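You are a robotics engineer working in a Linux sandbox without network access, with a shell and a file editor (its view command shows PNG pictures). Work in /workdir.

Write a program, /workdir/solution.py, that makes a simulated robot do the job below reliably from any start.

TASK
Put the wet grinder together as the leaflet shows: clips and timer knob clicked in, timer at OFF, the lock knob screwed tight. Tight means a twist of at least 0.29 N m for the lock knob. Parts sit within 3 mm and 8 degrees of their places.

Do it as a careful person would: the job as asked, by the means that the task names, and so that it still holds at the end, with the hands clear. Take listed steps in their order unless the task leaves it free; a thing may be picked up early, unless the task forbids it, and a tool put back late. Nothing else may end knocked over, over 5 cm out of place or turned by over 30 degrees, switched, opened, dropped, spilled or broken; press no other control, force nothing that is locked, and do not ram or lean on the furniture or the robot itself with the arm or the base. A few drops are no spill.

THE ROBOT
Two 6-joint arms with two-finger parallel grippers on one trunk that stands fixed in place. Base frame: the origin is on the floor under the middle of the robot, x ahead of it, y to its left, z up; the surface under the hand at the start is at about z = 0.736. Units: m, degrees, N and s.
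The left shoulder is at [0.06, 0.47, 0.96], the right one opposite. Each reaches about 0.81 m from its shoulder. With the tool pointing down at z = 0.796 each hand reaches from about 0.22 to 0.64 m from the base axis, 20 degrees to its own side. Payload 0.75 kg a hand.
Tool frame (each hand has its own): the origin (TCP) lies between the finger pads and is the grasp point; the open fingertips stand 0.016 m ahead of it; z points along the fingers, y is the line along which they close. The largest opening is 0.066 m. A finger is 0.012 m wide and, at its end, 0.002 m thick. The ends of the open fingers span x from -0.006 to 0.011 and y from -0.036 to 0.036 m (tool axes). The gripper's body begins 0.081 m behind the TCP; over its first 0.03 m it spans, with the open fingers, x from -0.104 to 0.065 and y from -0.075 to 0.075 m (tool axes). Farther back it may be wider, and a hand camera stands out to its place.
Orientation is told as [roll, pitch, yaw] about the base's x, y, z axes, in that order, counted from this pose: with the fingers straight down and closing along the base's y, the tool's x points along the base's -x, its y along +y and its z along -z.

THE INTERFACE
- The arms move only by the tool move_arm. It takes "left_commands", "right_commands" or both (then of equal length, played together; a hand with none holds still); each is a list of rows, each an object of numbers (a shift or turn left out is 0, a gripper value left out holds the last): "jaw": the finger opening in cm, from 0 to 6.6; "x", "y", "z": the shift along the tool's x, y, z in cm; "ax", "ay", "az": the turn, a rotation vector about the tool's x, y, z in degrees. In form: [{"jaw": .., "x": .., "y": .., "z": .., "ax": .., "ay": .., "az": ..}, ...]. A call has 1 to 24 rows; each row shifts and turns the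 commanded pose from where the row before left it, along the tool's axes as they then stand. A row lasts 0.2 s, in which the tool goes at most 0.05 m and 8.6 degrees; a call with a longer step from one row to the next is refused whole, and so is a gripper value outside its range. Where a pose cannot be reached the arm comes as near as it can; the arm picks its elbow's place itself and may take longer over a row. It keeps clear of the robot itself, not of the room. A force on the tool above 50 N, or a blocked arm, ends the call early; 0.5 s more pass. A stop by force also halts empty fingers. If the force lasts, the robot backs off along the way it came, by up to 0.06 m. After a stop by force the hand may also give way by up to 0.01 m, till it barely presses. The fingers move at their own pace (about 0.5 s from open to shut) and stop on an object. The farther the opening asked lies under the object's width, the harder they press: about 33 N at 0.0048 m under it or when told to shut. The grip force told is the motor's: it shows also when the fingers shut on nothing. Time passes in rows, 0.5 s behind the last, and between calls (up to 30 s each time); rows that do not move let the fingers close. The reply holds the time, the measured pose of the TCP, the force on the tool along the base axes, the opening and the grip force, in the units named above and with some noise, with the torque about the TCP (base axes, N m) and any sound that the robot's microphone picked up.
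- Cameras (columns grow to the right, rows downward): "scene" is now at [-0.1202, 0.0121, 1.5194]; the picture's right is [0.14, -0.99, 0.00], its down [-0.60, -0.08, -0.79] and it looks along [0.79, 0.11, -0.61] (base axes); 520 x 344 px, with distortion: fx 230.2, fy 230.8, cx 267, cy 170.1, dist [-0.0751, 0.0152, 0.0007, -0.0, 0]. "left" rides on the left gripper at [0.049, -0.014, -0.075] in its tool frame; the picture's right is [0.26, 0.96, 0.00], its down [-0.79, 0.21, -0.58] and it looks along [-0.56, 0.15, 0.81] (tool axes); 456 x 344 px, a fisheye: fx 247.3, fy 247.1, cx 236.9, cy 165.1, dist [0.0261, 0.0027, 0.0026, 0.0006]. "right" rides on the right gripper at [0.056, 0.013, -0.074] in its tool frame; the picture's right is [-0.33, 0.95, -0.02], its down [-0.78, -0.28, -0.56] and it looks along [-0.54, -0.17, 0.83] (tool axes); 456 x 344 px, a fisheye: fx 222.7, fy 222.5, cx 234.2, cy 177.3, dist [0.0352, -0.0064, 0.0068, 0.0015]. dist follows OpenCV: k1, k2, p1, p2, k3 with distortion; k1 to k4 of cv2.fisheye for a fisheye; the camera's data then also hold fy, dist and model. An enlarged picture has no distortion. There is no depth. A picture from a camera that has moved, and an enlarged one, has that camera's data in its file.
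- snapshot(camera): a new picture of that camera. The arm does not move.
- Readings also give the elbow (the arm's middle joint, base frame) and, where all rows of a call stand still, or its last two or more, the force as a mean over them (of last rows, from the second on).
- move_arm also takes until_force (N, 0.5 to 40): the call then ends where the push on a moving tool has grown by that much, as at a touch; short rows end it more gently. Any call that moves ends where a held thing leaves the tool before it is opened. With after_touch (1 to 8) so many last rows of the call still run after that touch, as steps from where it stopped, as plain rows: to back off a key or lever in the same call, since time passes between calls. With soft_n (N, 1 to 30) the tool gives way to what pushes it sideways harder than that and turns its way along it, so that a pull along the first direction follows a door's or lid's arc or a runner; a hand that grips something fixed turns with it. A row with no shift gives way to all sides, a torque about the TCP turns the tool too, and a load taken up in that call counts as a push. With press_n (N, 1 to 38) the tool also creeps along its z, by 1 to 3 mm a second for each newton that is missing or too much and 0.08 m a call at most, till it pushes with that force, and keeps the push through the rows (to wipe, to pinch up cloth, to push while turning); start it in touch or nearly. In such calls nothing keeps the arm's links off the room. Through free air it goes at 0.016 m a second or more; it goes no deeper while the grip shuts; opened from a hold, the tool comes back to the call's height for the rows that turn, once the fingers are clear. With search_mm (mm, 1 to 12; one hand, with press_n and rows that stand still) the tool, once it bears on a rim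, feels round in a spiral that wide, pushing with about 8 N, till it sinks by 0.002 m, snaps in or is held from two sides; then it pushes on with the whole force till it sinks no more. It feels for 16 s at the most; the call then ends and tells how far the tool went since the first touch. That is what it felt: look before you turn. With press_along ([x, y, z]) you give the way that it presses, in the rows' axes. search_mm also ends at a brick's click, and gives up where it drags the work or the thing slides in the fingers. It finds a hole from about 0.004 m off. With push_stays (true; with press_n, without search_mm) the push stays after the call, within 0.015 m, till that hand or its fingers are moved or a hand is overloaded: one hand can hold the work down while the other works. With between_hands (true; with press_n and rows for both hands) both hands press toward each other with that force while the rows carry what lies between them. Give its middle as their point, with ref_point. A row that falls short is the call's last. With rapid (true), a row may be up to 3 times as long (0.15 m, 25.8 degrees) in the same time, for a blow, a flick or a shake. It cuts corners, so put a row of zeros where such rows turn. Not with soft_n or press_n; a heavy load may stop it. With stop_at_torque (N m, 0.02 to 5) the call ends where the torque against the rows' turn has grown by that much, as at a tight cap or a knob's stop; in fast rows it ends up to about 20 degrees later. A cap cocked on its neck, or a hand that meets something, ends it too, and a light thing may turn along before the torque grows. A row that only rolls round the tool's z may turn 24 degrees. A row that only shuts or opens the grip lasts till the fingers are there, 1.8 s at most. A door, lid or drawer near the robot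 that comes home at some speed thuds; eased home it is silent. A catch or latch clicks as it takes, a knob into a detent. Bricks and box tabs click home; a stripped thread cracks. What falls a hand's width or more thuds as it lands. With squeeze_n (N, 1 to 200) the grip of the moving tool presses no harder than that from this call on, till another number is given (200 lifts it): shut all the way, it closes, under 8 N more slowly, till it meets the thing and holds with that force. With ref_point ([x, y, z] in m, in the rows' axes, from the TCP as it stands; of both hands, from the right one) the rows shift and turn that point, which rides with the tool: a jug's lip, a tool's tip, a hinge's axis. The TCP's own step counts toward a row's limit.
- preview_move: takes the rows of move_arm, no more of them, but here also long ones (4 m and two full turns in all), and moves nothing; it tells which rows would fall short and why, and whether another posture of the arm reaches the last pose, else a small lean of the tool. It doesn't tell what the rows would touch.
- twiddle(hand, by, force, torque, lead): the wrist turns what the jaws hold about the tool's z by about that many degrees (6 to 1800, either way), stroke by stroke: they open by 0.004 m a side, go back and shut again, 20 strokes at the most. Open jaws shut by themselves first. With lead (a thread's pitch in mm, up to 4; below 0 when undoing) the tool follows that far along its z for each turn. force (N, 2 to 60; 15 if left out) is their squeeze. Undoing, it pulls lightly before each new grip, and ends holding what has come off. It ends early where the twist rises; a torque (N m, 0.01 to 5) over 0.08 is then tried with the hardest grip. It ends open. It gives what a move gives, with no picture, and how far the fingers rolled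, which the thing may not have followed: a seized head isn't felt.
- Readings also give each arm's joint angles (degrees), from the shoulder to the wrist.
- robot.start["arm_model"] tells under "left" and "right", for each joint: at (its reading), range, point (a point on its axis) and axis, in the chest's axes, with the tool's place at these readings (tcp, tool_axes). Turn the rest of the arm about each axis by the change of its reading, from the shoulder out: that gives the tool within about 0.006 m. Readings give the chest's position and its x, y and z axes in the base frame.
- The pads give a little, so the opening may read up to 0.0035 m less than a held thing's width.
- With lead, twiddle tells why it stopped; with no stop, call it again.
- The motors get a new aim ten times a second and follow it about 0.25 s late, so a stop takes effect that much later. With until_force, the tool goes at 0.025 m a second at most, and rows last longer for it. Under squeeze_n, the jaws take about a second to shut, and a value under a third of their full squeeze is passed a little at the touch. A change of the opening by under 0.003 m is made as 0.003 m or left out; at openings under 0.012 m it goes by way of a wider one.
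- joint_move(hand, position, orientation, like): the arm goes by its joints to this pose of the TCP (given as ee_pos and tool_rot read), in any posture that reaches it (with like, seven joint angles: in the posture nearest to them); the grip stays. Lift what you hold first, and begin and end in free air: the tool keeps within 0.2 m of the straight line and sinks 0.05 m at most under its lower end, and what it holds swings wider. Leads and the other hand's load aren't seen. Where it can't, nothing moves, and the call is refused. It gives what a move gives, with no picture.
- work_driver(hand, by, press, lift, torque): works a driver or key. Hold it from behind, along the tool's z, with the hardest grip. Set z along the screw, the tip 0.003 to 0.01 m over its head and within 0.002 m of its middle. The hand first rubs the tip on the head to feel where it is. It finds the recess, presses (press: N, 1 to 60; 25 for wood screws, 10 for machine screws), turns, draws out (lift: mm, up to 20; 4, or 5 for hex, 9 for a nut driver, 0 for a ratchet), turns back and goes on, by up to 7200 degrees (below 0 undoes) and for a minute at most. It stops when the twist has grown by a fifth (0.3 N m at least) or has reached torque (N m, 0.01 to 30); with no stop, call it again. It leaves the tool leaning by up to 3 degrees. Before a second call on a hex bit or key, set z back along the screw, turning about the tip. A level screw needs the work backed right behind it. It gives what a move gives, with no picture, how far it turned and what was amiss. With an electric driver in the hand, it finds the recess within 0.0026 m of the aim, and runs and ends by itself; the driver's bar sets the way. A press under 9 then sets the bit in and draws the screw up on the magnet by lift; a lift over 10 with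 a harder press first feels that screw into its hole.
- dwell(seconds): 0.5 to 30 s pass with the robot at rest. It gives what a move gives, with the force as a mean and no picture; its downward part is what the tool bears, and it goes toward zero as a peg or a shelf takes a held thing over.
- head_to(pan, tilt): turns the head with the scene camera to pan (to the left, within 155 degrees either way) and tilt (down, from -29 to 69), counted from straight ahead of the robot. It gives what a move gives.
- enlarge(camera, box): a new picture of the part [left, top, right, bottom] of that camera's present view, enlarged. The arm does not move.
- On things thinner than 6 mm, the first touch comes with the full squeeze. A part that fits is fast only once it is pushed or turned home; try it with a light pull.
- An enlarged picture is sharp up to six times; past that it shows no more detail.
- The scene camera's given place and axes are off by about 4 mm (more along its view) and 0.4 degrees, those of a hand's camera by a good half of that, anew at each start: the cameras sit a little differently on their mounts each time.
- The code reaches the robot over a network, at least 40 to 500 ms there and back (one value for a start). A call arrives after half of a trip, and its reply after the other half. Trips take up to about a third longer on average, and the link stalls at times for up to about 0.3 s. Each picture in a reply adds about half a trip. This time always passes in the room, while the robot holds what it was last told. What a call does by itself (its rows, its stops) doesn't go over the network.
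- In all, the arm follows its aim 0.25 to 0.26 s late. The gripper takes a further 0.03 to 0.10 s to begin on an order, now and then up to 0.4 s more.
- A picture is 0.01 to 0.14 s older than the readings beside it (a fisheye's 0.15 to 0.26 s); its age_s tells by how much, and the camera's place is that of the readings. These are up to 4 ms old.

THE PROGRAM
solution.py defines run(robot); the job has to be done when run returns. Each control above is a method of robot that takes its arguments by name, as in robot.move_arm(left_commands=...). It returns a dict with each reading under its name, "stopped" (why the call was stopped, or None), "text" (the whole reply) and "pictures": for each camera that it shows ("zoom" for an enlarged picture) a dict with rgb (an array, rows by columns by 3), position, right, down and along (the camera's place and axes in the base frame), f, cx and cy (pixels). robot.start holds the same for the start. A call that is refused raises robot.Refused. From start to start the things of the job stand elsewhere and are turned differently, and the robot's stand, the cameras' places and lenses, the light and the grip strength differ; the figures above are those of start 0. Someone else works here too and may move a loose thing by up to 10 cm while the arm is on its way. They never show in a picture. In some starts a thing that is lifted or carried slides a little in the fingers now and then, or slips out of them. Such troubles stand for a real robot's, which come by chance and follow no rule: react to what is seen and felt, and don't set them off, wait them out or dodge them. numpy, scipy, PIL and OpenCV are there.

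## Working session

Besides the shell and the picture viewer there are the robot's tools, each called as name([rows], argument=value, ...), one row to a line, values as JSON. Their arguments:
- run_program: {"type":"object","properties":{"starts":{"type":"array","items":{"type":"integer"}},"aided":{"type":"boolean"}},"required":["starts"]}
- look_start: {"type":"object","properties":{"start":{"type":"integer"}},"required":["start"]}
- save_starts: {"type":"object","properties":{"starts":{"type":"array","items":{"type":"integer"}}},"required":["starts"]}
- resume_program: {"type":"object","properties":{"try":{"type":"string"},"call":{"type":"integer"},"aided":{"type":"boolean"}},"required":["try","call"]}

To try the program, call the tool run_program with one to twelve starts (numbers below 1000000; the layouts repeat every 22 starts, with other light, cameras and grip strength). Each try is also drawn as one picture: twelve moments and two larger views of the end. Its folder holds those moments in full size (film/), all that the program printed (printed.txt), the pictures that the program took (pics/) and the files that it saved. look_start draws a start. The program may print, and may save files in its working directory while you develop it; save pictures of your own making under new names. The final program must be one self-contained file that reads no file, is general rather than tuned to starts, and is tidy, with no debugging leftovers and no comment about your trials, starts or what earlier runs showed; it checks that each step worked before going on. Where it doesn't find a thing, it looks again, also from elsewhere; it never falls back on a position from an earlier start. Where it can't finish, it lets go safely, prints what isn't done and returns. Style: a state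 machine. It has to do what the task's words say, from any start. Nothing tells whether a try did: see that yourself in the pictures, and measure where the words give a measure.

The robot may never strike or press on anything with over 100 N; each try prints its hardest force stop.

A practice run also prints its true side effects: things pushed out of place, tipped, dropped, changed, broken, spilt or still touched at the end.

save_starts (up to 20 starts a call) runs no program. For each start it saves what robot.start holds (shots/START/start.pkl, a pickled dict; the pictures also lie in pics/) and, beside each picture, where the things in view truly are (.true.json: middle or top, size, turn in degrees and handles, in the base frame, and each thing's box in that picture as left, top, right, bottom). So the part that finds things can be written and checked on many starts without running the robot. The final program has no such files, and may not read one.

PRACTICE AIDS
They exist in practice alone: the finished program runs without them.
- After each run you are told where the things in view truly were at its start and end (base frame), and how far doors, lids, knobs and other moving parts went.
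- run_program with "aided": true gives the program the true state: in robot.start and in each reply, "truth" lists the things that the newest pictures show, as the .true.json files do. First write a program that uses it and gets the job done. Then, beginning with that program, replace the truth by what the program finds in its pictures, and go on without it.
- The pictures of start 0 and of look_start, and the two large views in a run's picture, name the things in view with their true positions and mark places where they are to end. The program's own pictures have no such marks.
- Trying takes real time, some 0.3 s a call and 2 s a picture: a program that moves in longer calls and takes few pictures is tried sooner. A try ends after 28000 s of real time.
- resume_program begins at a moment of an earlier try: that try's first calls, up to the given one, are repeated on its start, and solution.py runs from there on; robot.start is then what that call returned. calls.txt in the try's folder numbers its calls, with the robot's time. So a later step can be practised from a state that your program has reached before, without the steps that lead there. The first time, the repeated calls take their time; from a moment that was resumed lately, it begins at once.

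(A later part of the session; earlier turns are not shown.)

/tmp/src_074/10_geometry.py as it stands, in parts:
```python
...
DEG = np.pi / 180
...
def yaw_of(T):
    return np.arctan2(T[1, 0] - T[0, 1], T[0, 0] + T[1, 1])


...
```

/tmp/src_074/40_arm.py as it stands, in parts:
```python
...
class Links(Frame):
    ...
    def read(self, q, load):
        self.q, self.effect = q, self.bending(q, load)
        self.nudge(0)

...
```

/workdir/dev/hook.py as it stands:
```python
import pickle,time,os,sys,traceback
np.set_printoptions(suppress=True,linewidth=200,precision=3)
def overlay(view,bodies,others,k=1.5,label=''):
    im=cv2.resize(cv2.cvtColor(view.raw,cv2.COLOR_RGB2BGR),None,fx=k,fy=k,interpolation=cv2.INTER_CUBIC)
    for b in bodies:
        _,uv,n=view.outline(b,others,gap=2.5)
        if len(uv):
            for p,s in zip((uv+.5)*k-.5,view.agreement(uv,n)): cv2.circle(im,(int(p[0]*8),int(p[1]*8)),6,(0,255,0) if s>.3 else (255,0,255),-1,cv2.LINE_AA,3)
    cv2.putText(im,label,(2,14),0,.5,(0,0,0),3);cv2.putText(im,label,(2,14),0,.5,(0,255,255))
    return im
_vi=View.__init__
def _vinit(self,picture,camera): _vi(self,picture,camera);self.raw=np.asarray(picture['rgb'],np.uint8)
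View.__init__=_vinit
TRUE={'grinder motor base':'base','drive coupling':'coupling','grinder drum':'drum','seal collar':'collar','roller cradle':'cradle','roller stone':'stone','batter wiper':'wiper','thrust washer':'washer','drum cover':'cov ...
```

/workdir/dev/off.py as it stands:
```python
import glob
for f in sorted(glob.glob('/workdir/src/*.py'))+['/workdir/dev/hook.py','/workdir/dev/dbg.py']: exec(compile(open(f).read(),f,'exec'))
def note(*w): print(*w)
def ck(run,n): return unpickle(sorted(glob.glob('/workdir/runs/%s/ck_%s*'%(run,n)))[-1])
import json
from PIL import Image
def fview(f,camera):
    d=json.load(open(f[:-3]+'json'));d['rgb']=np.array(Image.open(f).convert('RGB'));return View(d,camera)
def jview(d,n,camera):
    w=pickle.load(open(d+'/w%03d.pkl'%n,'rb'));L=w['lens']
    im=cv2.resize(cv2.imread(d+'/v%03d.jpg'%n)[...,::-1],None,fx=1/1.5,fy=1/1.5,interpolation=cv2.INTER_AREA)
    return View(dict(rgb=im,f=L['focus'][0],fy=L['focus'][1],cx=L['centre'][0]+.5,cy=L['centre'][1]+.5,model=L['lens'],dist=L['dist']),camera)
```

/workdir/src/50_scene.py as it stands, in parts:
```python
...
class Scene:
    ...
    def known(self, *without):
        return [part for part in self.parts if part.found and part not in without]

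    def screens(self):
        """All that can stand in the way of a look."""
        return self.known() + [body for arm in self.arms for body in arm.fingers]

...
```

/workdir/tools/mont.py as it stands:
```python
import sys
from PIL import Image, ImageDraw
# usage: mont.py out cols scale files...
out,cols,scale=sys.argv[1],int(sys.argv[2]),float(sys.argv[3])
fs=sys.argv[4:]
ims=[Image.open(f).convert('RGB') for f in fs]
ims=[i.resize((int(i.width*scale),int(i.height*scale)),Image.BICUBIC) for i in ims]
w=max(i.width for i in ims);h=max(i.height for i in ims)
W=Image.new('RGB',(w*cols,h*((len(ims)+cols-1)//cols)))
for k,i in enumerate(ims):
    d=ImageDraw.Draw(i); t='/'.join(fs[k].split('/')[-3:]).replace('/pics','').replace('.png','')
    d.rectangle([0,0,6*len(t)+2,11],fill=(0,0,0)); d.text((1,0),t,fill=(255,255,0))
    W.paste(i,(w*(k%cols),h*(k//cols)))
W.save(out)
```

run_program(starts=[114,115,116,117,118,119,120])

```text
start 114: the program ran to its end; ended at 1526 s after 761 calls; force stops 0; side effects: none; picture: runs/077_start114/film.png
truly, at the start (base frame, m): grinder motor base middle [0.493, 0.038, 0.844], turned -83.0 degrees; drive coupling middle [0.333, -0.192, 0.75], turned 93.0 degrees; grinder drum middle [0.396, 0.334, 0.788], turned 142.0 degrees; seal collar middle [0.449, -0.215, 0.75], turned 175.0 degrees; roller cradle middle [0.636, -0.195, 0.777], turned -54.0 degrees; roller stone middle [0.51, -0.176, 0.773], turned -80.0 degrees; batter wiper middle [0.627, -0.323, 0.766], turned 101.0 degrees; roller stone middle [0.525, -0.279, 0.772], turned 100.0 degrees; batter wiper middle [0.544, -0.372, 0.766], turned 122.0 degrees; thrust washer middle [0.378, -0.326, 0.749], turned -137.0 degrees; drum cover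 middle [0.695, 0.332, 0.756], turned 132.0 degrees; axle clip middle [0.425, -0.17, 0.756], turned -25.0 degrees; axle clip middle [0.356, -0.256, 0.75], turned -77.0 degrees; lock knob middle [0.405, -0.382, 0.759], turned -122.0 degrees; timer knob middle [0.443, -0.337, 0.757], turned 168.0 degrees; parts board middle [0.525, -0.274, 0.741], turned -80.0 degrees
truly, at the end (base frame, m): grinder motor base middle [0.4, 0.009, 0.844], turned -85.0 degrees; grinder drum middle [0.422, 0.012, 0.874], turned 140.0 degrees; seal collar middle [0.422, 0.011, 0.882], turned 176.0 degrees; roller cradle middle [0.422, 0.011, 0.882], turned 22.0 degrees; roller stone middle [0.38, -0.006, 0.87], turned 22.0 degrees; batter wiper middle [0.629, -0.323, 0.766], turned 101.0 degrees; roller stone middle [0.465, 0.028, 0.87], turned -158.0 degrees; batter wiper middle [0.546, -0.371, 0.766], turned 122.0 degrees; pressure sleeve middle [0.505, 0.412, 0.753], turned -171.0 degrees; thrust washer middle [0.379, -0.325, 0.749], turned -137.0 degrees; drum cover middle [0.695, 0.332, 0.756], turned 132.0 degrees; axle clip middle [0.353, -0.016, 0.889], turned 21.0 degrees; lock knob middle [0.406, -0.381, 0.759], turned -122.0 degrees; timer knob middle [0.444, -0.336, 0.757], turned 168.0 degrees; parts board middle [0.512, 0.323, 0.739], turned -89.0 degrees
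no good hold brings the clip to its place
no good hold brings the clip to its place
the clip is not to be seen
the clip is not to be seen
the clip is not to be seen
the clip is not to be seen
the clip is not to be seen
the clip is not where it was
the clip is not to be seen
the clip is not to be seen
the clip is not to be seen
Not put on: clip, wiper, wiper, sleeve, washer, lock knob, cover, timer knob
left: ['clip']

start 115: the program ran to its end; ended at 522 s after 288 calls; force stops 0; side effects: none; picture: runs/077_start115/film.png
truly, at the start (base frame, m): grinder motor base middle [0.476, 0.059, 0.849], turned -82.0 degrees; drive coupling middle [0.325, -0.155, 0.761], turned 99.0 degrees; grinder drum middle [0.365, 0.288, 0.797], turned 142.0 degrees; seal collar middle [0.382, -0.225, 0.76], turned 6.0 degrees; roller cradle middle [0.589, -0.176, 0.786], turned 85.0 degrees; roller stone middle [0.485, -0.153, 0.782], turned 97.0 degrees; batter wiper middle [0.631, -0.323, 0.776], turned -105.0 degrees; roller stone middle [0.501, -0.276, 0.782], turned 109.0 degrees; batter wiper middle [0.477, -0.361, 0.776], turned 105.0 degrees; thrust washer middle [0.352, -0.321, 0.759], turned 130.0 degrees; drum cover middle [0.645, 0.331, 0.767], turned 97.0 degrees; axle clip middle [0.419, -0.195, 0.76], turned 138.0 degrees; axle clip middle [0.383, -0.145, 0.76], turned 11.0 degrees; lock knob middle [0.375, -0.377, 0.769], turned -115.0 degrees; timer knob middle [0.407, -0.316, 0.767], turned 57.0 degrees; parts board middle [0.457, 0.318, 0.749], turned -83.0 degrees
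truly, at the end (base frame, m): grinder motor base middle [0.477, 0.061, 0.849], turned -83.0 degrees; drive coupling middle [0.399, 0.129, 0.829], turned -132.0 degrees; grinder drum middle [0.365, 0.288, 0.797], turned 142.0 degrees; seal collar middle [0.382, -0.225, 0.76], turned 6.0 degrees; roller cradle middle [0.589, -0.176, 0.786], turned 85.0 degrees; roller stone middle [0.485, -0.153, 0.782], turned 97.0 degrees; batter wiper middle [0.631, -0.323, 0.776], turned -105.0 degrees; roller stone middle [0.501, -0.276, 0.782], turned 109.0 degrees; batter wiper middle [0.477, -0.361, 0.776], turned 105.0 degrees; pressure sleeve middle [0.478, 0.403, 0.764], turned 66.0 degrees; thrust washer middle [0.352, -0.321, 0.759], turned 130.0 degrees; drum cover middle [0.645, 0.331, 0.767], turned 97.0 degrees; axle clip middle [0.419, -0.195, 0.76], turned 138.0 degrees; axle clip middle [0.383, -0.145, 0.76], turned 11.0 degrees; lock knob middle [0.375, -0.377, 0.769], turned -115.0 degrees; timer knob middle [0.407, -0.316, 0.767], turned 57.0 degrees
the base is not where it was
the base is not where it was
the base is not where it was
the base is not where it was
the base is not where it was
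the base is not where it was
the coupling is not where it was
the coupling does not go into its place
the coupling does not go into its place
the coupling does not go into its place
the coupling does not go into its place
the coupling is not where it was
the coupling is not where it was
the coupling is not where it was
the coupling is not where it was
the coupling does not go into its place
the fingers did not get hold of the coupling
Not put on: coupling, drum, collar, cradle, stone, stone, clip, clip, wiper, wiper, sleeve, washer, lock knob, cover, timer knob
left: ['coupling']

start 116: the program ran to its end; ended at 1504 s after 785 calls; force stops 0; side effects: none; picture: runs/077_start116/film.png
truly, at the start (base frame, m): grinder motor base middle [0.469, 0.034, 0.851], turned -97.0 degrees; drive coupling middle [0.359, -0.156, 0.76], turned -79.0 degrees; grinder drum middle [0.37, 0.333, 0.797], turned -3.0 degrees; seal collar middle [0.354, -0.204, 0.759], turned -84.0 degrees; roller cradle middle [0.626, -0.222, 0.786], turned 87.0 degrees; roller stone middle [0.516, -0.18, 0.781], turned 85.0 degrees; batter wiper middle [0.591, -0.354, 0.775], turned -31.0 degrees; roller stone middle [0.512, -0.263, 0.782], turned 73.0 degrees; batter wiper middle [0.514, -0.352, 0.775], turned -151.0 degrees; thrust washer middle [0.353, -0.278, 0.759], turned -29.0 degrees; drum cover middle [0.617, 0.298, 0.765], turned 138.0 degrees; axle clip middle [0.437, -0.161, 0.759], turned -45.0 degrees; axle clip middle [0.442, -0.289, 0.759], turned -41.0 degrees; lock knob middle [0.344, -0.393, 0.768], turned -172.0 degrees; timer knob middle [0.414, -0.326, 0.766], turned -5.0 degrees; parts board middle [0.509, -0.277, 0.751], turned -95.0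 degrees
truly, at the end (base frame, m): grinder motor base middle [0.399, 0.018, 0.851], turned -101.0 degrees; grinder drum middle [0.42, 0.014, 0.88], turned -29.0 degrees; roller cradle middle [0.42, 0.014, 0.888], turned -101.0 degrees; roller stone middle [0.412, -0.031, 0.876], turned -101.0 degrees; batter wiper middle [0.591, -0.354, 0.775], turned -31.0 degrees; roller stone middle [0.428, 0.058, 0.876], turned -100.0 degrees; batter wiper middle [0.514, -0.352, 0.775], turned -151.0 degrees; pressure sleeve middle [0.52, 0.407, 0.763], turned -145.0 degrees; thrust washer middle [0.352, -0.278, 0.759], turned -29.0 degrees; drum cover middle [0.617, 0.298, 0.765], turned 138.0 degrees; axle clip middle [0.433, 0.085, 0.894], turned -101.0 degrees; lock knob middle [0.344, -0.393, 0.768], turned -172.0 degrees; timer knob middle [0.414, -0.326, 0.766], turned -5.0 degrees; parts board middle [0.51, 0.322, 0.748], turned -90.0 degrees
the left arm was stopped: stopped in row 14 (left hand): the held thing left the tool; the commanded pose is now the measured one
the clip has slipped out of the fingers
the clip is not to be seen
the clip is not to be seen
the clip is not to be seen
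the clip is not to be seen
the clip is not to be seen
the clip is not to be seen
the clip is not to be seen
the clip is not to be seen
the clip is not to be seen
Not put on: clip, wiper, wiper, sleeve, washer, lock knob, cover, timer knob
left: ['clip']

start 117: the program ran to its end; ended at 1027 s after 521 calls; force stops 0; side effects: none; picture: runs/077_start117/film.png
truly, at the start (base frame, m): grinder motor base middle [0.574, 0.039, 0.842], turned 86.0 degrees; drive coupling middle [0.418, -0.191, 0.752], turned 61.0 degrees; grinder drum middle [0.397, 0.275, 0.79], turned 10.0 degrees; seal collar middle [0.416, -0.268, 0.751], turned 128.0 degrees; roller cradle middle [0.681, -0.268, 0.777], turned -81.0 degrees; roller stone middle [0.569, -0.224, 0.774], turned 89.0 degrees; batter wiper middle [0.676, -0.412, 0.767], turned 173.0 degrees; roller stone middle [0.555, -0.31, 0.773], turned 82.0 degrees; batter wiper middle [0.481, -0.332, 0.767], turned 49.0 degrees; pressure sleeve middle [0.529, 0.416, 0.756], turned -174.0 degrees; thrust washer middle [0.389, -0.3, 0.751], turned -71.0 degrees; drum cover middle [0.629, 0.339, 0.759], turned -143.0 degrees; axle clip middle [0.485, -0.211, 0.758], turned 34.0 degrees; axle clip middle [0.454, -0.224, 0.751], turned 52.0 degrees; lock knob middle [0.402, -0.381, 0.76], turned 76.0 degrees; timer knob middle [0.447, -0.352, 0.758], turned -13.0 degrees
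truly, at the end (base frame, m): grinder motor base middle [0.441, -0.01, 0.842], turned 86.0 degrees; grinder drum middle [0.421, -0.008, 0.87], turned -18.0 degrees; roller cradle middle [0.421, -0.009, 0.878], turned -92.0 degrees; roller stone middle [0.422, 0.032, 0.867], turned 88.0 degrees; batter wiper middle [0.361, -0.007, 0.875], turned 88.0 degrees; roller stone middle [0.42, -0.051, 0.867], turned 88.0 degrees; batter wiper middle [0.481, -0.01, 0.875], turned -92.0 degrees; pressure sleeve middle [0.421, -0.009, 0.918], turned 112.0 degrees; thrust washer middle [0.421, -0.009, 0.931], turned -95.0 degrees; drum cover middle [0.422, -0.009, 0.918], turned 173.0 degrees; axle clip middle [0.419, -0.079, 0.884], turned 92.0 degrees; axle clip middle [0.423, 0.062, 0.884], turned -92.0 degrees; lock knob middle [0.421, -0.008, 0.949], turned -156.0 degrees; timer knob middle [0.541, 0.044, 0.83], turned 90.0 degrees
the timer knob is not where it was
The grinder is put together.
left: []

start 118: the program ran to its end; ended at 1423 s after 600 calls; force stops 0; side effects: none; picture: runs/077_start118/film.png
truly, at the start (base frame, m): grinder motor base middle [0.497, 0.112, 0.855], turned -98.0 degrees; drive coupling middle [0.358, -0.126, 0.761], turned 24.0 degrees; grinder drum middle [0.321, 0.399, 0.8], turned -99.0 degrees; seal collar middle [0.336, -0.192, 0.76], turned -81.0 degrees; roller cradle middle [0.645, -0.142, 0.788], turned -169.0 degrees; roller stone middle [0.516, -0.098, 0.783], turned 95.0 degrees; batter wiper middle [0.595, -0.259, 0.777], turned -146.0 degrees; roller stone middle [0.526, -0.195, 0.783], turned -85.0 degrees; batter wiper middle [0.518, -0.266, 0.777], turned -89.0 degrees; pressure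 sleeve middle [0.507, 0.493, 0.765], turned 1.0 degrees; thrust washer middle [0.346, -0.24, 0.76], turned 54.0 degrees; drum cover middle [0.624, 0.417, 0.768], turned 46.0 degrees; axle clip middle [0.441, -0.11, 0.767], turned 23.0 degrees; axle clip middle [0.435, -0.148, 0.76], turned 124.0 degrees; lock knob middle [0.372, -0.323, 0.77], turned -164.0 degrees; timer knob middle [0.42, -0.249, 0.768], turned 15.0 degrees
truly, at the end (base frame, m): grinder motor base middle [0.38, 0.093, 0.855], turned -103.0 degrees; grinder drum middle [0.402, 0.089, 0.884], turned -127.0 degrees; roller cradle middle [0.402, 0.089, 0.893], turned -103.0 degrees; roller stone middle [0.392, 0.044, 0.881], turned 77.0 degrees; batter wiper middle [0.462, 0.074, 0.89], turned -104.0 degrees; roller stone middle [0.412, 0.134, 0.881], turned 77.0 degrees; batter wiper middle [0.341, 0.103, 0.89], turned 78.0 degrees; pressure sleeve middle [0.401, 0.089, 0.934], turned -82.0 degrees; thrust washer middle [0.401, 0.088, 0.948], turned -39.0 degrees; drum cover middle [0.401, 0.088, 0.935], turned -3.0 degrees; axle clip middle [0.385, 0.017, 0.899], turned -104.0 degrees; axle clip middle [0.418, 0.161, 0.899], turned -100.0 degrees; lock knob middle [0.401, 0.089, 0.967], turned 143.0 degrees; timer knob middle [0.269, 0.052, 0.842], turned -101.0 degrees; parts board middle [0.493, 0.403, 0.751], turned -85.0 degrees
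The grinder is put together.
left: []

start 119: the program ran to its end; ended at 1069 s after 571 calls; force stops 0; side effects: none; picture: runs/077_start119/film.png
truly, at the start (base frame, m): grinder motor base middle [0.464, -0.025, 0.851], turned -105.0 degrees; drive coupling middle [0.319, -0.24, 0.756], turned 156.0 degrees; grinder drum middle [0.374, 0.299, 0.795], turned -61.0 degrees; seal collar middle [0.306, -0.312, 0.755], turned 138.0 degrees; roller cradle middle [0.594, -0.287, 0.783], turned 132.0 degrees; roller stone middle [0.469, -0.258, 0.778], turned 94.0 degrees; batter wiper middle [0.614, -0.399, 0.772], turned 120.0 degrees; roller stone middle [0.475, -0.333, 0.779], turned 80.0 degrees; batter wiper middle [0.425, -0.375, 0.772], turned 2.0 degrees; thrust washer middle [0.301, -0.396, 0.755], turned -64.0 degrees; drum cover middle [0.64, 0.259, 0.763], turned -22.0 degrees; axle clip middle [0.368, -0.277, 0.762], turned 25.0 degrees; axle clip middle [0.404, -0.306, 0.762], turned 40.0 degrees; lock knob middle [0.331, -0.439, 0.765], turned 145.0 degrees; timer knob middle [0.365, -0.399, 0.763], turned -122.0 degrees; parts board middle [0.507, 0.263, 0.745], turned -91.0 degrees
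truly, at the end (base frame, m): grinder motor base middle [0.393, -0.009, 0.851], turned -102.0 degrees; grinder drum middle [0.415, -0.013, 0.881], turned -101.0 degrees; seal collar middle [0.414, -0.013, 0.89], turned -128.0 degrees; roller cradle middle [0.415, -0.013, 0.89], turned -162.0 degrees; roller stone middle [0.373, -0.026, 0.878], turned -162.0 degrees; batter wiper middle [0.614, -0.399, 0.772], turned 120.0 degrees; roller stone middle [0.46, 0.002, 0.878], turned -162.0 degrees; batter wiper middle [0.425, -0.375, 0.772], turned 2.0 degrees; pressure sleeve middle [0.509, 0.346, 0.76], turned -59.0 degrees; thrust washer middle [0.301, -0.396, 0.755], turned -64.0 degrees; drum cover middle [0.64, 0.259, 0.763], turned -22.0 degrees; axle clip middle [0.343, -0.035, 0.897], turned 15.0 degrees; lock knob middle [0.331, -0.439, 0.765], turned 145.0 degrees; timer knob middle [0.365, -0.399, 0.763], turned -122.0 degrees; parts board middle [0.474, -0.347, 0.747], turned -86.0 degrees
the left arm was stopped: stopped in row 14 (left hand): the arm was blocked; the commanded pose is now the measured one
the clip is not where it was
the clip is not to be seen
the clip is not to be seen
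the clip is not to be seen
the clip is not to be seen
the clip is not to be seen
the clip is not to be seen
the clip is not to be seen
the clip is not to be seen
the clip is not to be seen
the clip is not to be seen
Not put on: clip, wiper, wiper, sleeve, washer, lock knob, cover, timer knob
left: ['clip']

start 120: the program ran to its end; ended at 1280 s after 540 calls; force stops 0; side effects: none; picture: runs/077_start120/film.png
truly, at the start (base frame, m): grinder motor base middle [0.532, -0.067, 0.852], turned -90.0 degrees; drive coupling middle [0.289, -0.261, 0.758], turned -79.0 degrees; grinder drum middle [0.417, 0.165, 0.796], turned -160.0 degrees; seal collar middle [0.399, -0.34, 0.757], turned -58.0 degrees; roller cradle middle [0.587, -0.307, 0.784], turned -89.0 degrees; roller stone middle [0.476, -0.287, 0.78], turned 92.0 degrees; batter wiper middle [0.575, -0.447, 0.773], turned -107.0 degrees; roller stone middle [0.48, -0.366, 0.78], turned 87.0 degrees; batter wiper middle [0.453, -0.462, 0.773], turned -15.0 degrees; pressure sleeve middle [0.542, 0.299, 0.761], turned -18.0 degrees; thrust washer middle [0.336, -0.428, 0.756], turned 48.0 degrees; drum cover middle [0.742, 0.2, 0.764], turned 23.0 degrees; axle clip middle [0.419, -0.266, 0.757], turned 96.0 degrees; axle clip middle [0.312, -0.387, 0.757], turned 136.0 degrees; lock knob middle [0.28, -0.474, 0.756], turned 120.0 degrees; timer knob middle [0.382, -0.433, 0.764], turned 40.0 degrees
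truly, at the end (base frame, m): grinder motor base middle [0.374, -0.062, 0.852], turned -86.0 degrees; grinder drum middle [0.396, -0.061, 0.882], turned -145.0 degrees; roller cradle middle [0.395, -0.061, 0.891], turned -86.0 degrees; roller stone middle [0.391, -0.014, 0.879], turned 94.0 degrees; batter wiper middle [0.458, -0.056, 0.888], turned -86.0 degrees; roller stone middle [0.398, -0.108, 0.879], turned -86.0 degrees; batter wiper middle [0.331, -0.065, 0.888], turned 93.0 degrees; pressure sleeve middle [0.395, -0.061, 0.933], turned -23.0 degrees; thrust washer middle [0.395, -0.061, 0.947], turned 43.0 degrees; drum cover middle [0.395, -0.061, 0.933], turned -48.0 degrees; axle clip middle [0.39, 0.014, 0.898], turned -86.0 degrees; axle clip middle [0.4, -0.136, 0.898], turned 95.0 degrees; lock knob middle [0.395, -0.061, 0.966], turned 62.0 degrees; timer knob middle [0.277, -0.134, 0.84], turned -88.0 degrees; parts board middle [0.48, -0.389, 0.749], turned -88.0 degrees
the clip is not where it was
the fingers did not get hold of the cover
The grinder is put together.
left: []
```

```bash
cd /workdir && cat > tools/seg.py <<'EOF'
import sys
run,a,b=sys.argv[1],int(sys.argv[2]),int(sys.argv[3])
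for l in open('/workdir/runs/%s/log.txt'%run):
    w=l.split()
    if w and w[0].isdigit() and a<=int(w[0])<=b:
        if w[2]=='==':
            if w[3] in('choose','recover'): continue
            w=w[:-4]
        print(' '.join(w[:1]+w[2:])[:130])
EOF
for s in 114 116 119; do echo == $s; grep -E "tick_off clip|TROUBLE" runs/077_start$s/log.txt | head -4 | cut -c1-100; done; python tools/seg.py 077_start115 0 50
```

```text
== 114
214 444s == tick_off clip cpu 81 mem 484
276 573s TROUBLE no good hold brings the clip to its place
282 593s TROUBLE no good hold brings the clip to its place
333 696s TROUBLE the clip is not to be seen
== 116
234 469s == tick_off clip cpu 89 mem 506
344 698s TROUBLE the left arm was stopped: stopped in row 14 (left hand): the held thing left the to
344 698s TROUBLE the clip has slipped out of the fingers
395 801s TROUBLE the clip is not to be seen
== 119
83 168s TROUBLE the left arm was stopped: stopped in row 14 (left hand): the arm was blocked; the co
243 468s == tick_off clip cpu 81 mem 485
245 474s TROUBLE the clip is not where it was
277 531s TROUBLE the clip is not to be seen
0 == survey coupling
8 found base 0.549 0.0 [0.525, 0.075, 0.747]
12 found cover 0.63 0.0 [0.412, 0.321, 0.756]
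13 found cradle 0.495 0.0 [0.575, -0.17, 0.755]
14 found stone 0.535 0.012 [0.468, -0.146, 0.783]
15 found stone 0.492 0.0 [0.485, -0.265, 0.784]
15 found coupling 0.583 0.0 [0.314, -0.147, 0.754]
15 found wiper 0.621 0.0 [0.479, -0.347, 0.754]
15 found wiper 0.661 0.0 [0.598, -0.309, 0.754]
15 found lock knob 0.544 0.0 [0.364, -0.369, 0.754]
15 found timer knob 0.62 0.0 [0.395, -0.307, 0.754]
15 found washer 0.686 0.0 [0.343, -0.314, 0.754]
15 found sleeve 0.454 0.083 [0.382, 0.203, 0.765]
15 found clip 0.589 0.0 [0.385, -0.138, 0.759]
15 found clip 0.587 0.343 [0.385, -0.138, 0.759]
15 found collar 0.799 0.0 [0.373, -0.219, 0.754]
15 == calibrate coupling
17 look 4 base:0.62/162 crad:0.00/0 slee:0.09/44 cove:0.35/278
19 look 7 base:0.26/222 crad:0.21/42 ston:-0.08/26 ston:0.08/37 wipe:0.12/27 slee:0.13/41 cove:0.14/342
21 look 11 base:0.61/141 coup:-0.05/48 coll:0.04/22 ston:-0.28/12 ston:0.22/41 clip:-0.14/26 clip:-0.11/24 wipe:0.04/24 slee:0.11/
23 look 10 base:0.45/277 coup:0.09/54 coll:-0.17/14 crad:0.00/219 clip:0.02/29 clip:0.07/29 wipe:-0.35/11 slee:-0.22/18 wash:-0.00
27 look 12 base:0.40/72 coup:0.77/48 crad:0.41/419 wipe:0.37/64
29 look 13 base:0.26/59 coup:0.75/77 crad:0.29/380 wipe:0.34/63
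31 look 12 base:0.23/164 coup:0.55/31 crad:0.23/342 ston:0.36/130 ston:0.34/95
33 look 4 base:0.11/302 crad:0.45/442 cove:-0.12/26
33 == pull_base coupling
37 look 13 base:0.25/269 coup:0.14/24 coll:0.07/31 crad:0.03/410 ston:-0.15/115 ston:0.06/95 clip:-0.01/25 clip:-0.04/27 wipe:-0.0
39 look 10 base:0.21/504 coll:-0.02/31 crad:-0.09/123 ston:0.14/94 ston:-0.05/46 wipe:0.00/14 wipe:0.07/21 wash:0.07/33 lock:0.02/
39 TROUBLE the base is not where it was
43 look 1 base:0.27/254
43 look 1 base:0.49/294
43 look 1 base:0.55/295
43 == pull_base coupling
45 look 13 base:0.24/281 coup:-0.05/58 coll:0.06/31 crad:0.04/331 ston:0.17/115 ston:0.04/92 clip:-0.08/13 clip:-0.10/15 wipe:0.09
45 TROUBLE the base is not where it was
49 look 1 base:0.50/253
49 look 1 base:0.58/295
49 look 1 base:0.58/295
49 == pull_base coupling
```

```bash
cd /workdir && cat > /tmp/a.py <<'EOF'
exec(open('/workdir/dev/off.py').read())
J=ck('077_start115','015_calibrate');S=J.scene
print(S.base.at,yaw_of(S.base.world)/DEG,J.belief.scale,S.table.at)
ims=[]
for k in (6,7,8):
    f='/workdir/runs/077_start115/pics/%03d_zoom.png'%k
    v=fview(f,S.head.camera)
    cv2.imwrite('/tmp/o%d.jpg'%k,overlay(v,S.known(),S.screens(),label=str(k)));ims.append('/tmp/o%d.jpg'%k)
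import os;os.system('python tools/mont.py /tmp/m.jpg 2 0.8 '+' '.join(ims)+' runs/077_start115/v043.jpg')
EOF
python /tmp/a.py; ls runs/077_start115/pics | head -40 | tr '\n' ' '; cat dev/sim.py | head -50; ls shots | tr '\n' ' '; ls dev tools
```

```text
[0.52  0.079 0.747] 7.367375762526476 1.0272774109246983 [-0.    -0.     0.744]
000_left.json 000_left.png 000_right.json 000_right.png 000_scene.json 000_scene.png 005_scene.json 005_scene.png 006_zoom.json 006_zoom.png 007_zoom.json 007_zoom.png 008_zoom.json 008_zoom.png 009_zoom.json 009_zoom.png 010_zoom.json 010_zoom.png 012_zoom.json 012_zoom.png 013_zoom.json 013_zoom.png 014_zoom.json 014_zoom.png 015_zoom.json 015_zoom.png 016_zoom.json 016_zoom.png 018_zoom.json 018_zoom.png 021_left.json 021_left.png 023_left.json 023_left.png 026_left.json 026_left.png 028_left.json 028_left.png 033_right.json 033_right.png # offline plan of the whole job: python dev/sim.py START.. ; parts are teleported
import sys
exec(open('/workdir/dev/off.py').read())
def note(*w): pass
def ready(s):
    run='042' if s<12 else '056' if s<17 else '057'
    J=unpickle(sorted(glob.glob('/workdir/runs/%s_start%d/ck_*pull_base*'%(run,s)))[0]);S=J.scene;J.planner.fouling={}
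    for p in S.parts: p.found=p in J.belief.slots;p.mass=p.kind.mass
    S.map_table(fview(sorted(glob.glob('/workdir/runs/%s_start%d/pics/*zoom.png'%(run,s)))[0],S.head.camera)) if setattr(S,'palette',S.head.palette) is None else 0
    sh=J.planner.base_shift(0)
    if sh is not None: S.base.T=shifted(S.base.T,sh)
    return J
def sim(J,until=None):
    S=J.scene;out=[];n=0
    while J.todo and J.part.name!=until:
        p=J.part;t=time.process_time();n+=1
        if n>60: break
        try: st=J.choose()
        except Trouble as e: st=None;out.append('\n  !!%s'%p.name)
        t=time.process_time()-t
        if st==J.find:
            p.found=True;p.seat=Frame(p.sized(p.kind.seats)[0],S.named(p.kind.on)[0]);out.append('?'+p.name)
        elif st==J.turn_cradle:
            try: pl=J.planner.stroke(S.cradle,J.spin,J.arm);out.append('turn%s%.0f'%(pl.arm.side[0],pl.spin/DEG));a=pl.spin
            except Trouble: out.append('!!turn');a=J.spin
            S.cradle.T=S.cradle.T@pose(R=rot_z(a));continue
        elif st==J.examine and J.setbacks<8:
            J.setbacks+=3;out.append('EXAM%.0f'%J.plan.cost);continue
        elif st:
            J.setbacks=0;pl=J.plan;J.arm=pl.arm
            out.append('%s:%s%.1f/%.0f%s%s'%(p.name[:4],pl.arm.side[0],pl.cost,180-tilt_of(p.world@pl.grip)/DEG,'>' if pl.stopover is not None else '','(%.0fs)'%t if t>4 else ''))
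            if pl.stopover is not None: p.parent=S.table;p.T=inverse(S.table.world)@pl.stopover;continue
        p.parent,p.T=p.seat.parent,p.seat.T;J.todo.pop(0);p.done=True;J.rounds=0
    return ' '.join(out)
if __name__=='__main__' and len(sys.argv)>1:
    for s in map(int,sys.argv[1:]):
        J=ready(s);print(s,'D',[round(float(np.linalg.norm((J.scene.base.at-a.root[:3,3])[:2])),3) for a in J.arms],sim(J),flush=True)
0 1 10 11 2 3 4 5 6 7 8 9 dev:
ba.py
base0.py
cal.py
cal11.pkl
cal11b.pkl
clips.py
col.py
dbg.py
dims.py
e1.py
e10.py
e2.py
e3.py
e4.py
e5.py
e6.py
e7.py
e8.py
e9.py
fing.py
fric.py
hook.py
kin.py
kmod.py
lag.py
lag2.py
lifts.py
off.py
old
par.json
par.py
par2.json
pre.py
prs.py
replay.py
sim.py
sizes.py
skip.py
snaps.py
t1.py
t2.py
util.py

tools:
build.py
calls.py
f.py
full.py
g.py
ins.py
l.sh
lag.py
miss.py
mont.py
plot.py
pm.py
rep.py
rowdata.py
rows.py
s.sh
seg.py
simall.sh
sum.py
tr.py
```

View /tmp/m.jpg

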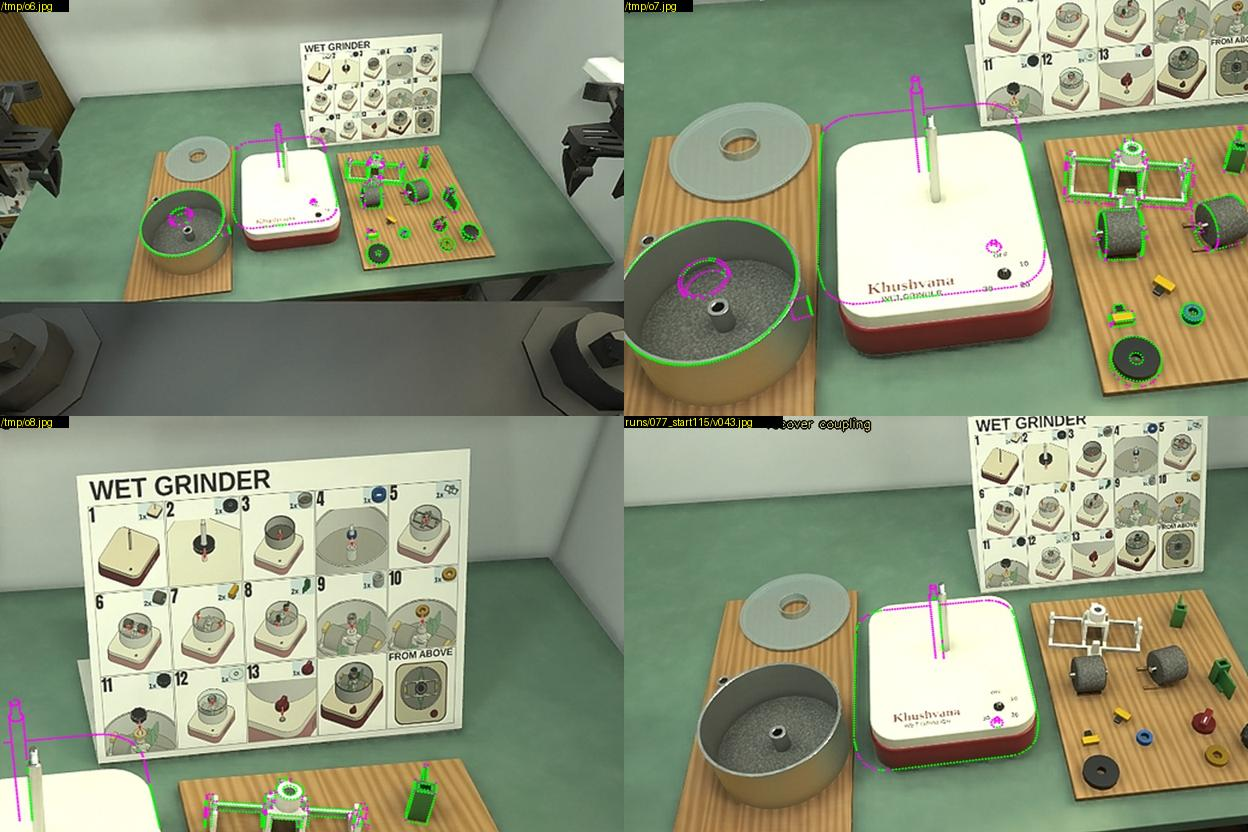

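```bash
cd /workdir && sed -n 130,387p src/30_vision.py; sed -n 38,70p src/20_models.py; cat dev/replay.py | head -30
```

```text
class View:
    """A picture with its lens and the frame of its camera."""

    def __init__(self, picture, camera):
        self.camera = camera
        self.rgb = cv2.GaussianBlur(np.asarray(picture["rgb"], np.float32), (0, 0), 0.8)
        self.size = np.array(self.rgb.shape[1::-1])
        self.focus = np.array([picture["f"], picture.get("fy", picture["f"])])
        self.centre = np.array([picture["cx"], picture["cy"]]) - 0.5
        self.lens, self.dist = picture.get("model"), picture.get("dist")
        tone = np.log(self.rgb + 25)
        self.tone = tone + 0.7 * (tone - tone.mean(2, keepdims=True))
        self.fields = {}

    def pixels(self, seen):
        """Picture positions of points that are given in the camera's axes."""
        if self.lens == "fisheye":
            r = np.hypot(seen[..., :1], seen[..., 1:2]) + 1e-12
            a = np.minimum(np.arctan2(r, seen[..., 2:]), 1.5)
            flat = seen[..., :2] * (a / r * np.polyval(np.r_[self.dist[::-1], 1], a * a))
        else:
            flat = seen[..., :2] / np.maximum(seen[..., 2:], 1e-3)
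            if self.lens:
                k1, k2, p1, p2, k3 = self.dist
                x, y = flat[..., 0], flat[..., 1]
                rr = x * x + y * y
                gain = 1 + rr * (k1 + rr * (k2 + rr * k3))
                flat = np.stack([x * gain + 2 * p1 * x * y + p2 * (rr + 2 * x * x),
                                 y * gain + 2 * p2 * x * y + p1 * (rr + 2 * y * y)], -1)
        return flat * self.focus + self.centre

    def project(self, points):
        return self.pixels(apply(inverse(self.camera.world), points))

    def shows(self, uv, margin=3):
        inside = ((uv > margin) & (uv < self.size - 1 - margin)).all(-1)
        if self.lens == "fisheye":
            inside &= (((uv - self.centre) / self.focus) ** 2).sum(-1) < 1.04
        return inside

    def pixel_size(self, point):
        return np.linalg.norm(point - self.camera.at) / self.focus[0]

    def field(self, blur):
        """Edge directions as doubled angles, with a length near 1 on clear edges."""
        if blur not in self.fields:
            gx, gy = (cv2.Scharr(self.tone, -1, *d) / 32 for d in ((1, 0), (0, 1)))
            xx, yy, xy = (gx * gx).sum(2), (gy * gy).sum(2), (gx * gy).sum(2)
            field = np.dstack([xx - yy, 2 * xy]) / (xx + yy + 0.04 ** 2)[..., None]
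            self.fields[blur] = cv2.GaussianBlur(field, (0, 0), blur) if blur else field
        return self.fields[blur]

    def unhidden(self, points, bodies):
        keep, eye = self.shows(self.project(points)), self.camera.at
        for body in bodies:
            if keep.any():
                keep[keep] = ~body.hides(points[keep], eye)
        return keep

    def outline(self, body, others=(), gap=3.0):
        """The body's visible edge points (own axes), their picture positions and their normals there."""
        every = max(1, round(gap * self.pixel_size(body.middle) / Shape.SPACING))
        points, along, lifted = body.shape.outline(body.local(self.camera.at), every)
        keep = self.unhidden(body.point(lifted), [other for other in others if other is not body])
        points, along = points[keep], along[keep]
        uv = self.project(body.point(points))
        run = unit(self.project(body.point(points + 0.1 * MM * along)) - uv)
        return points, uv, run[:, ::-1] * [1, -1]

    def colours(self, part, others):
        """The picture's colours at the points of a part that show."""
        points, eye = part.cloud() / part.scale, part.local(self.camera.at)
        points = part.point(points[~part.shape.hides(points + MM * unit(eye - points), eye)])
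        return sample(self.rgb, self.project(points[self.unhidden(points, [other for other in others if other is not part])]))

    def agreement(self, uv, normals, blur=0):
        return (sample(self.field(blur), uv) * doubled(normals)).sum(-1)

    def best_shift(self, uv, normals, span, blur):
        """The shift in pixels at which an outline fits best, and its score there."""
        corner = np.floor(uv.min(0)).astype(int)
        cell = np.round(uv - corner).astype(int)
        w, h = cell.max(0) + 1
        stamp = np.zeros((h, w, 2), np.float32)
        np.add.at(stamp, (cell[:, 1], cell[:, 0]), doubled(normals) / (len(uv) + 10))
        move = np.float32([[1, 0, span - corner[0]], [0, 1, span - corner[1]]])
        area = cv2.warpAffine(self.field(blur), move, (w + 2 * span, h + 2 * span), flags=cv2.INTER_NEAREST)
        _, score, _, spot = cv2.minMaxLoc(cv2.matchTemplate(area, stamp, cv2.TM_CCORR))
        return np.array(spot) - span, score

    def crossings(self, uv, normals, span):
        """Offsets and weights of the three clearest edges along each normal."""
        steps = np.arange(-span - 1.5, span + 1.6, 0.5)
        line = uv[:, None] + steps[:, None] * normals[:, None]
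        side = (normals[:, ::-1] * [1, -1])[:, None]
        tone = sum(sample(self.tone, line + k * side) for k in (-1.3, 0, 1.3)) / 3
        slope = np.linalg.norm(tone[:, 2:] - tone[:, :-2], axis=2)
        a, b, c = slope[:, :-2], slope[:, 1:-1], slope[:, 2:]
        offset = steps[2:-2] + 0.25 * (a - c) / np.minimum(a - 2 * b + c, -1e-9)
        aligned = self.agreement(line[:, 2:-2], normals[:, None])
        weight = np.where((b >= a) & (b > c) & (aligned > 0.1), aligned * b / (b + 0.05), 0)
        best = np.argsort(-weight, axis=1)[:, :3]
        return np.take_along_axis(offset, best, 1), np.take_along_axis(weight, best, 1)


class Match:
    """The edges that a picture shows within a span (pixels) of a body's outline."""

    def __init__(self, view, body, others, span):
        self.view, self.body, self.span = view, body, span
        self.points, self.uv, self.normals = view.outline(body, others)
        self.count = len(self.points)
        self.offsets, self.weights = view.crossings(self.uv, self.normals, np.ceil(span))
        self.score = view.agreement(self.uv, self.normals).sum() / (self.count + 1)

    def gaps(self):
        """How far each point now lies from its likeliest edge, and the weight of that measurement."""
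        moved = self.view.project(self.body.point(self.points)) - self.uv
        gaps = self.offsets - (moved * self.normals).sum(1)[:, None]
        trust = self.weights / (1 + (gaps / (0.6 * self.span)) ** 2) ** 2
        pick = np.arange(self.count), trust.argmax(1)
        noise = np.hypot(0.5, 0.25 * MM / self.view.pixel_size(self.body.middle))
        return gaps[pick], trust[pick] / noise ** 2 / (1 + trust[pick].sum() / 30)

    def evidence(self, flow):
        """What the gaps tell of the body's motion, given that blur and shadows make an outline a little too large or small."""
        gaps, weights = self.gaps()
        stiffness, force = (flow.T * weights) @ flow, (gaps * weights) @ flow
        swelling = stiffness[6] / (stiffness[6, 6] + (self.body.shape.reach / (0.25 * MM)) ** 2)
        return stiffness - np.outer(swelling, stiffness[6]), force - swelling * force[6]


class Belief:
    """One Gaussian over the size of the parts and the poses of all uncertain frames."""

    def __init__(self):
        self.scale = 1.0
        self.cov = np.array([[0.025 ** 2]])
        self.slots = {}

    def remember(self):
        return self.scale, self.cov.copy(), dict(self.slots), [(f, dict(vars(f))) for f in self.slots]

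    def recall(self, memory):
        self.scale, self.cov, self.slots = memory[0], memory[1].copy(), dict(memory[2])
        for frame, values in memory[3]:
            vars(frame).update(values)

    def loosen(self, frame, deviations, keep=1.0):
        """Adds uncertainty to a frame, keeping the given share of what it had."""
        if frame not in self.slots:
            self.slots[frame] = slice(len(self.cov), len(self.cov) + frame.size)
            self.cov = np.pad(self.cov, (0, frame.size))
        slot = self.slots[frame]
        self.cov[slot] *= keep
        self.cov[:, slot] *= keep
        self.cov[slot, slot] += np.diag(deviations ** 2)

    def put(self, frame, parent, T, deviations):
        """Gives a frame a new pose in a parent, unrelated to what was believed of it."""
        frame.parent, frame.T = parent, T
        self.loosen(frame, deviations, keep=0)
        self.nudge(np.zeros(len(self.cov)))

    def nudge(self, change):
        self.scale *= np.exp(change[0])
        for frame, slot in self.slots.items():
            frame.nudge(change[slot])
            if isinstance(frame, Part):
                frame.scale = self.scale

    def motion(self, frame, other):
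        """How the unknowns shift, turn and grow a frame against another, in the world's axes."""
        motion = np.zeros((7, len(self.cov)))
        motion[6, 0] = isinstance(frame, Part)
        for sign, end in ((1, frame), (-1, other)):
            for link in end.chain():
                if link in self.slots:
                    axes = link.parent.world[:3, :3] if link.parent else np.eye(3)
                    shift, turn = axes @ link.basis().reshape(2, 3, -1)
                    shift = shift + np.cross(turn.T, frame.at - link.at).T
                    motion[:6, self.slots[link]] += sign * np.vstack([shift, turn])
        return motion

    @staticmethod
    def flow(view, body, points, normals):
        """How far edge points move along their normals as the body shifts, turns and grows."""
        world = body.point(points)
        uv = view.project(world + 1e-5 * np.eye(4, 3)[:, None])
        pull = ((uv[:3] - uv[3]) * normals).sum(2).T / 1e-5
        return np.c_[pull, np.cross(world - body.at, pull), (pull * (world - body.at)).sum(1)]

    def sweep(self, view, bodies, others):
        """Tries the three most uncertain ways in which the outlines can move; gives the best change."""
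        outlines = [(body, *view.outline(body, others)) for body in bodies]
        flow = np.vstack([self.flow(view, body, p, n) @ self.motion(body, view.camera) for body, p, _, n in outlines])
        if len(flow) < 8:
            return np.zeros(len(self.cov))
        some = slice(None, None, len(flow) // 220 + 1)
        flow = flow[some] / np.sqrt(len(flow[some]))
        variances, modes = np.linalg.eigh(flow @ self.cov @ flow.T)
        sigmas = np.sqrt(np.abs(variances[-3:])) + 1e-6
        ways = self.cov @ flow.T @ modes[:, -3:] / sigmas ** 2
        step = max(1.5, np.prod(5 * sigmas + 2) ** (1 / 3) / 22)
        grid = np.stack(np.meshgrid(*[step * np.arange(-n, n + 1) for n in (2.7 * sigmas / step).round()]), -1).reshape(-1, 3)
        points, drift = [], []
        for body, p, _, _ in outlines:
            twist, arm = (self.motion(body, view.camera) @ ways).T, (body.point(p) - body.at)[:, None]
            points.append(body.point(p))
            drift.append(twist[:, :3] + np.cross(twist[:, 3:6], arm) + twist[:, 6:] * arm)
        uv = view.project(np.vstack(points)[some] + np.einsum("gk,nkd->gnd", grid, np.vstack(drift)[some]))
        normals = np.vstack([o[3] for o in outlines])[some]
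        score = (view.agreement(uv, normals, round(step)) * view.shows(uv)).mean(1)
        return ways @ grid[np.argmax(score * np.exp(-0.015 * ((grid / sigmas) ** 2).sum(1)))]

    def fit(self, pairs, others, spans, start=None):
        """Updates the belief until, for each pair of view and body, the outline lies on the picture's edges."""
        state = np.zeros(len(self.cov)) if start is None else start
        self.nudge(state)
        for span in spans:
            matches = [Match(view, body, others, span) for view, body in pairs]
            used = [(m, self.motion(m.body, m.view.camera), self.flow(m.view, m.body, m.points, m.normals))
                    for m in matches if m.count > 3]
            for _ in range(3):
                information, pull = np.zeros_like(self.cov), np.zeros_like(state)
                for match, motion, flow in used:
                    stiffness, force = match.evidence(flow)
                    information += motion.T @ stiffness @ motion
                    pull += force @ motion
                damping = np.eye(len(state)) + self.cov @ information
                change = np.linalg.solve(damping, self.cov @ (pull + information @ state)) - state
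                self.nudge(change)
                state = state + change
        cov = np.linalg.solve(damping, self.cov)
        self.cov = (cov + cov.T) / 2
        return matches

    def observe(self, view, bodies, others, groups):
        """Fits the bodies that show in a picture, leaving out those that are not where they were believed to be.

        The coarse search goes by the given groups of bodies, which move independently. Gives the matches by body.
        """
        shown = [body for body in bodies if len(view.outline(body, others)[0]) >= 10]
        if not shown:
            return {}
        memory = self.remember()
        groups = [[body for body in group if body in shown] for group in groups]
        start = sum(self.sweep(view, group, others) for group in list(filter(None, groups)) or [shown])
        matches = {m.body: m for m in self.fit([(view, body) for body in shown], others, (6, 4, 2.5, 2), start)}
        sound = [body for body in shown if matches[body].score > SEEN]
        if len(sound) < len(shown):
            self.recall(memory)
            if sound:
                matches.update({m.body: m for m in self.fit([(view, b) for b in sound], others, (6, 4, 2.5, 2), start)})
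        return matches


SEEN = 0.27  # the share of an outline that must lie on edges

def base_shape():
    return Shape(cushion(-155.3, 112.3, 117.5, 41, [(57.5, 0), (78, 0), (79.9, 0.5), (81.3, 1.9), (BASE_TOP, 3.8)]),
                 cushion(-157.7, 114.7, 120, 43.5, [(0, 0), (55, 0)], drawn=False),
                 Round(BASE_TOP, 200, 5.6), Round(200, 202.6, 5.6, 3.5), Round(202.6, SHAFT_TIP - 1.2, 3.5),
                 Round(SHAFT_TIP - 1.2, SHAFT_TIP, 3.5, 2.5),
                 Round(0, 0.5, 7.3, at=STUB), Round(0.5, 8.3, 2.7, at=STUB), Round(8.3, 9.3, 2.7, 1.7, at=STUB))


def drum_shape():
    return Shape(Round(0, DRUM_FLOOR, 93.7, bore=6.8), Round(DRUM_FLOOR, 86, 93.7, bore=90.9), 
                 Round(86, 88, 95.7, bore=90.9), Round(DRUM_FLOOR, 47.5, 11.9, bore=6.8))


def cradle_shape():
    solids = [box(-14.5, 14.5, -14.5, 14.5, 38, 43.5), Round(43.5, 63, 12.6, bore=6.2)]
    for s in (-1, 1):
        y = s * 45.2
        solids += [box(-76, 76, s * 30.2, s * 35.2, 0, 6.9), box(-11.6, 11.6, s * 35.2, s * 55.8, 0, 6.9),
                   loft((6.9, -5.8, 5.8, y - 3.9, y + 3.9), (30.6, -5.8, 5.8, y - 3.9, y + 3.9),
                        (32.3, -5.1, 5.1, y - 3.1, y + 3.1))]
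        for x0, x1, top in ((s * 70.3, s * 76, 37.8), (s * 14.5, s * 20.2, 43.5)):
            prong = [(5.4, 6.9), (5.4, top - 4), (6.6, top), (13.5, top), (18.9, 6.9)]
            solids += [box(x0, x1, -30.2, 30.2, 0, 6.9), box(x0, x1, -5.4, 5.4, 6.9, 12.8)]
            solids += [Block([(x, t * y, z) for x in (x0, x1) for y, z in prong]) for t in (-1, 1)]
    return Shape(*solids)


def stone_shape():
    return Shape(Round(-19.8, 19.8, 27.9, axes=ACROSS), Round(-22.1, -19.8, 25.6, 27.9, axes=ACROSS),
                 Round(19.8, 22.1, 27.9, 25.6, axes=ACROSS), Round(-30, 30, 4.8, axes=ACROSS))


# replays a run's recorded replies offline: J=replay('038_start7') or replay(run,'ckname')
exec(open('/workdir/dev/off.py').read())
import json
class Fake:
    class Refused(Exception): pass
    def __init__(s,run,after=0):
        d='/workdir/runs/'+run;L=pickle.load(open(d+'/calls.pkl','rb'))
        s.start=pickle.load(open(d+'/start.pkl' if os.path.exists(d+'/start.pkl') else '/workdir/shots/%s/start.pkl'%run.split('start')[1],'rb'))
        P=[f for f in sorted(glob.glob(d+'/pics/*.png'),key=lambda f:int(f.split('/')[-1].split('_')[0])) if '/000_' not in f]
        N=[n for n,k,_,_ in L if k in('snapshot','enlarge')];s.P=dict(zip(N,P[-len(N):]));s.L=[l for l in L if l[0]>after]
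    def pic(s,n):
        f=s.P[n];p=json.load(open(f[:-3]+'json'));p=p.get('camera',p) if isinstance(p.get('camera'),dict) else p;p['rgb']=cv2.imread(f)[...,::-1].copy();return p
    def __getattr__(s,k):
        def f(**kw):
            n,kk,_,r=s.L.pop(0);assert k==kk,(n,k,kk);s.n=n
            if n in s.P: r['pictures']={'zoom' if k=='enlarge' else kw['camera']:s.pic(n)}
            return r
        return f
Belief.observe=_ob;Job.step=lambda self,state:state()
def replay(run,name=None):
    if name is None: return Job(Fake(run))
    J=ck(run,name);J.robot.r=Fake(run,J.robot.n);return J
```

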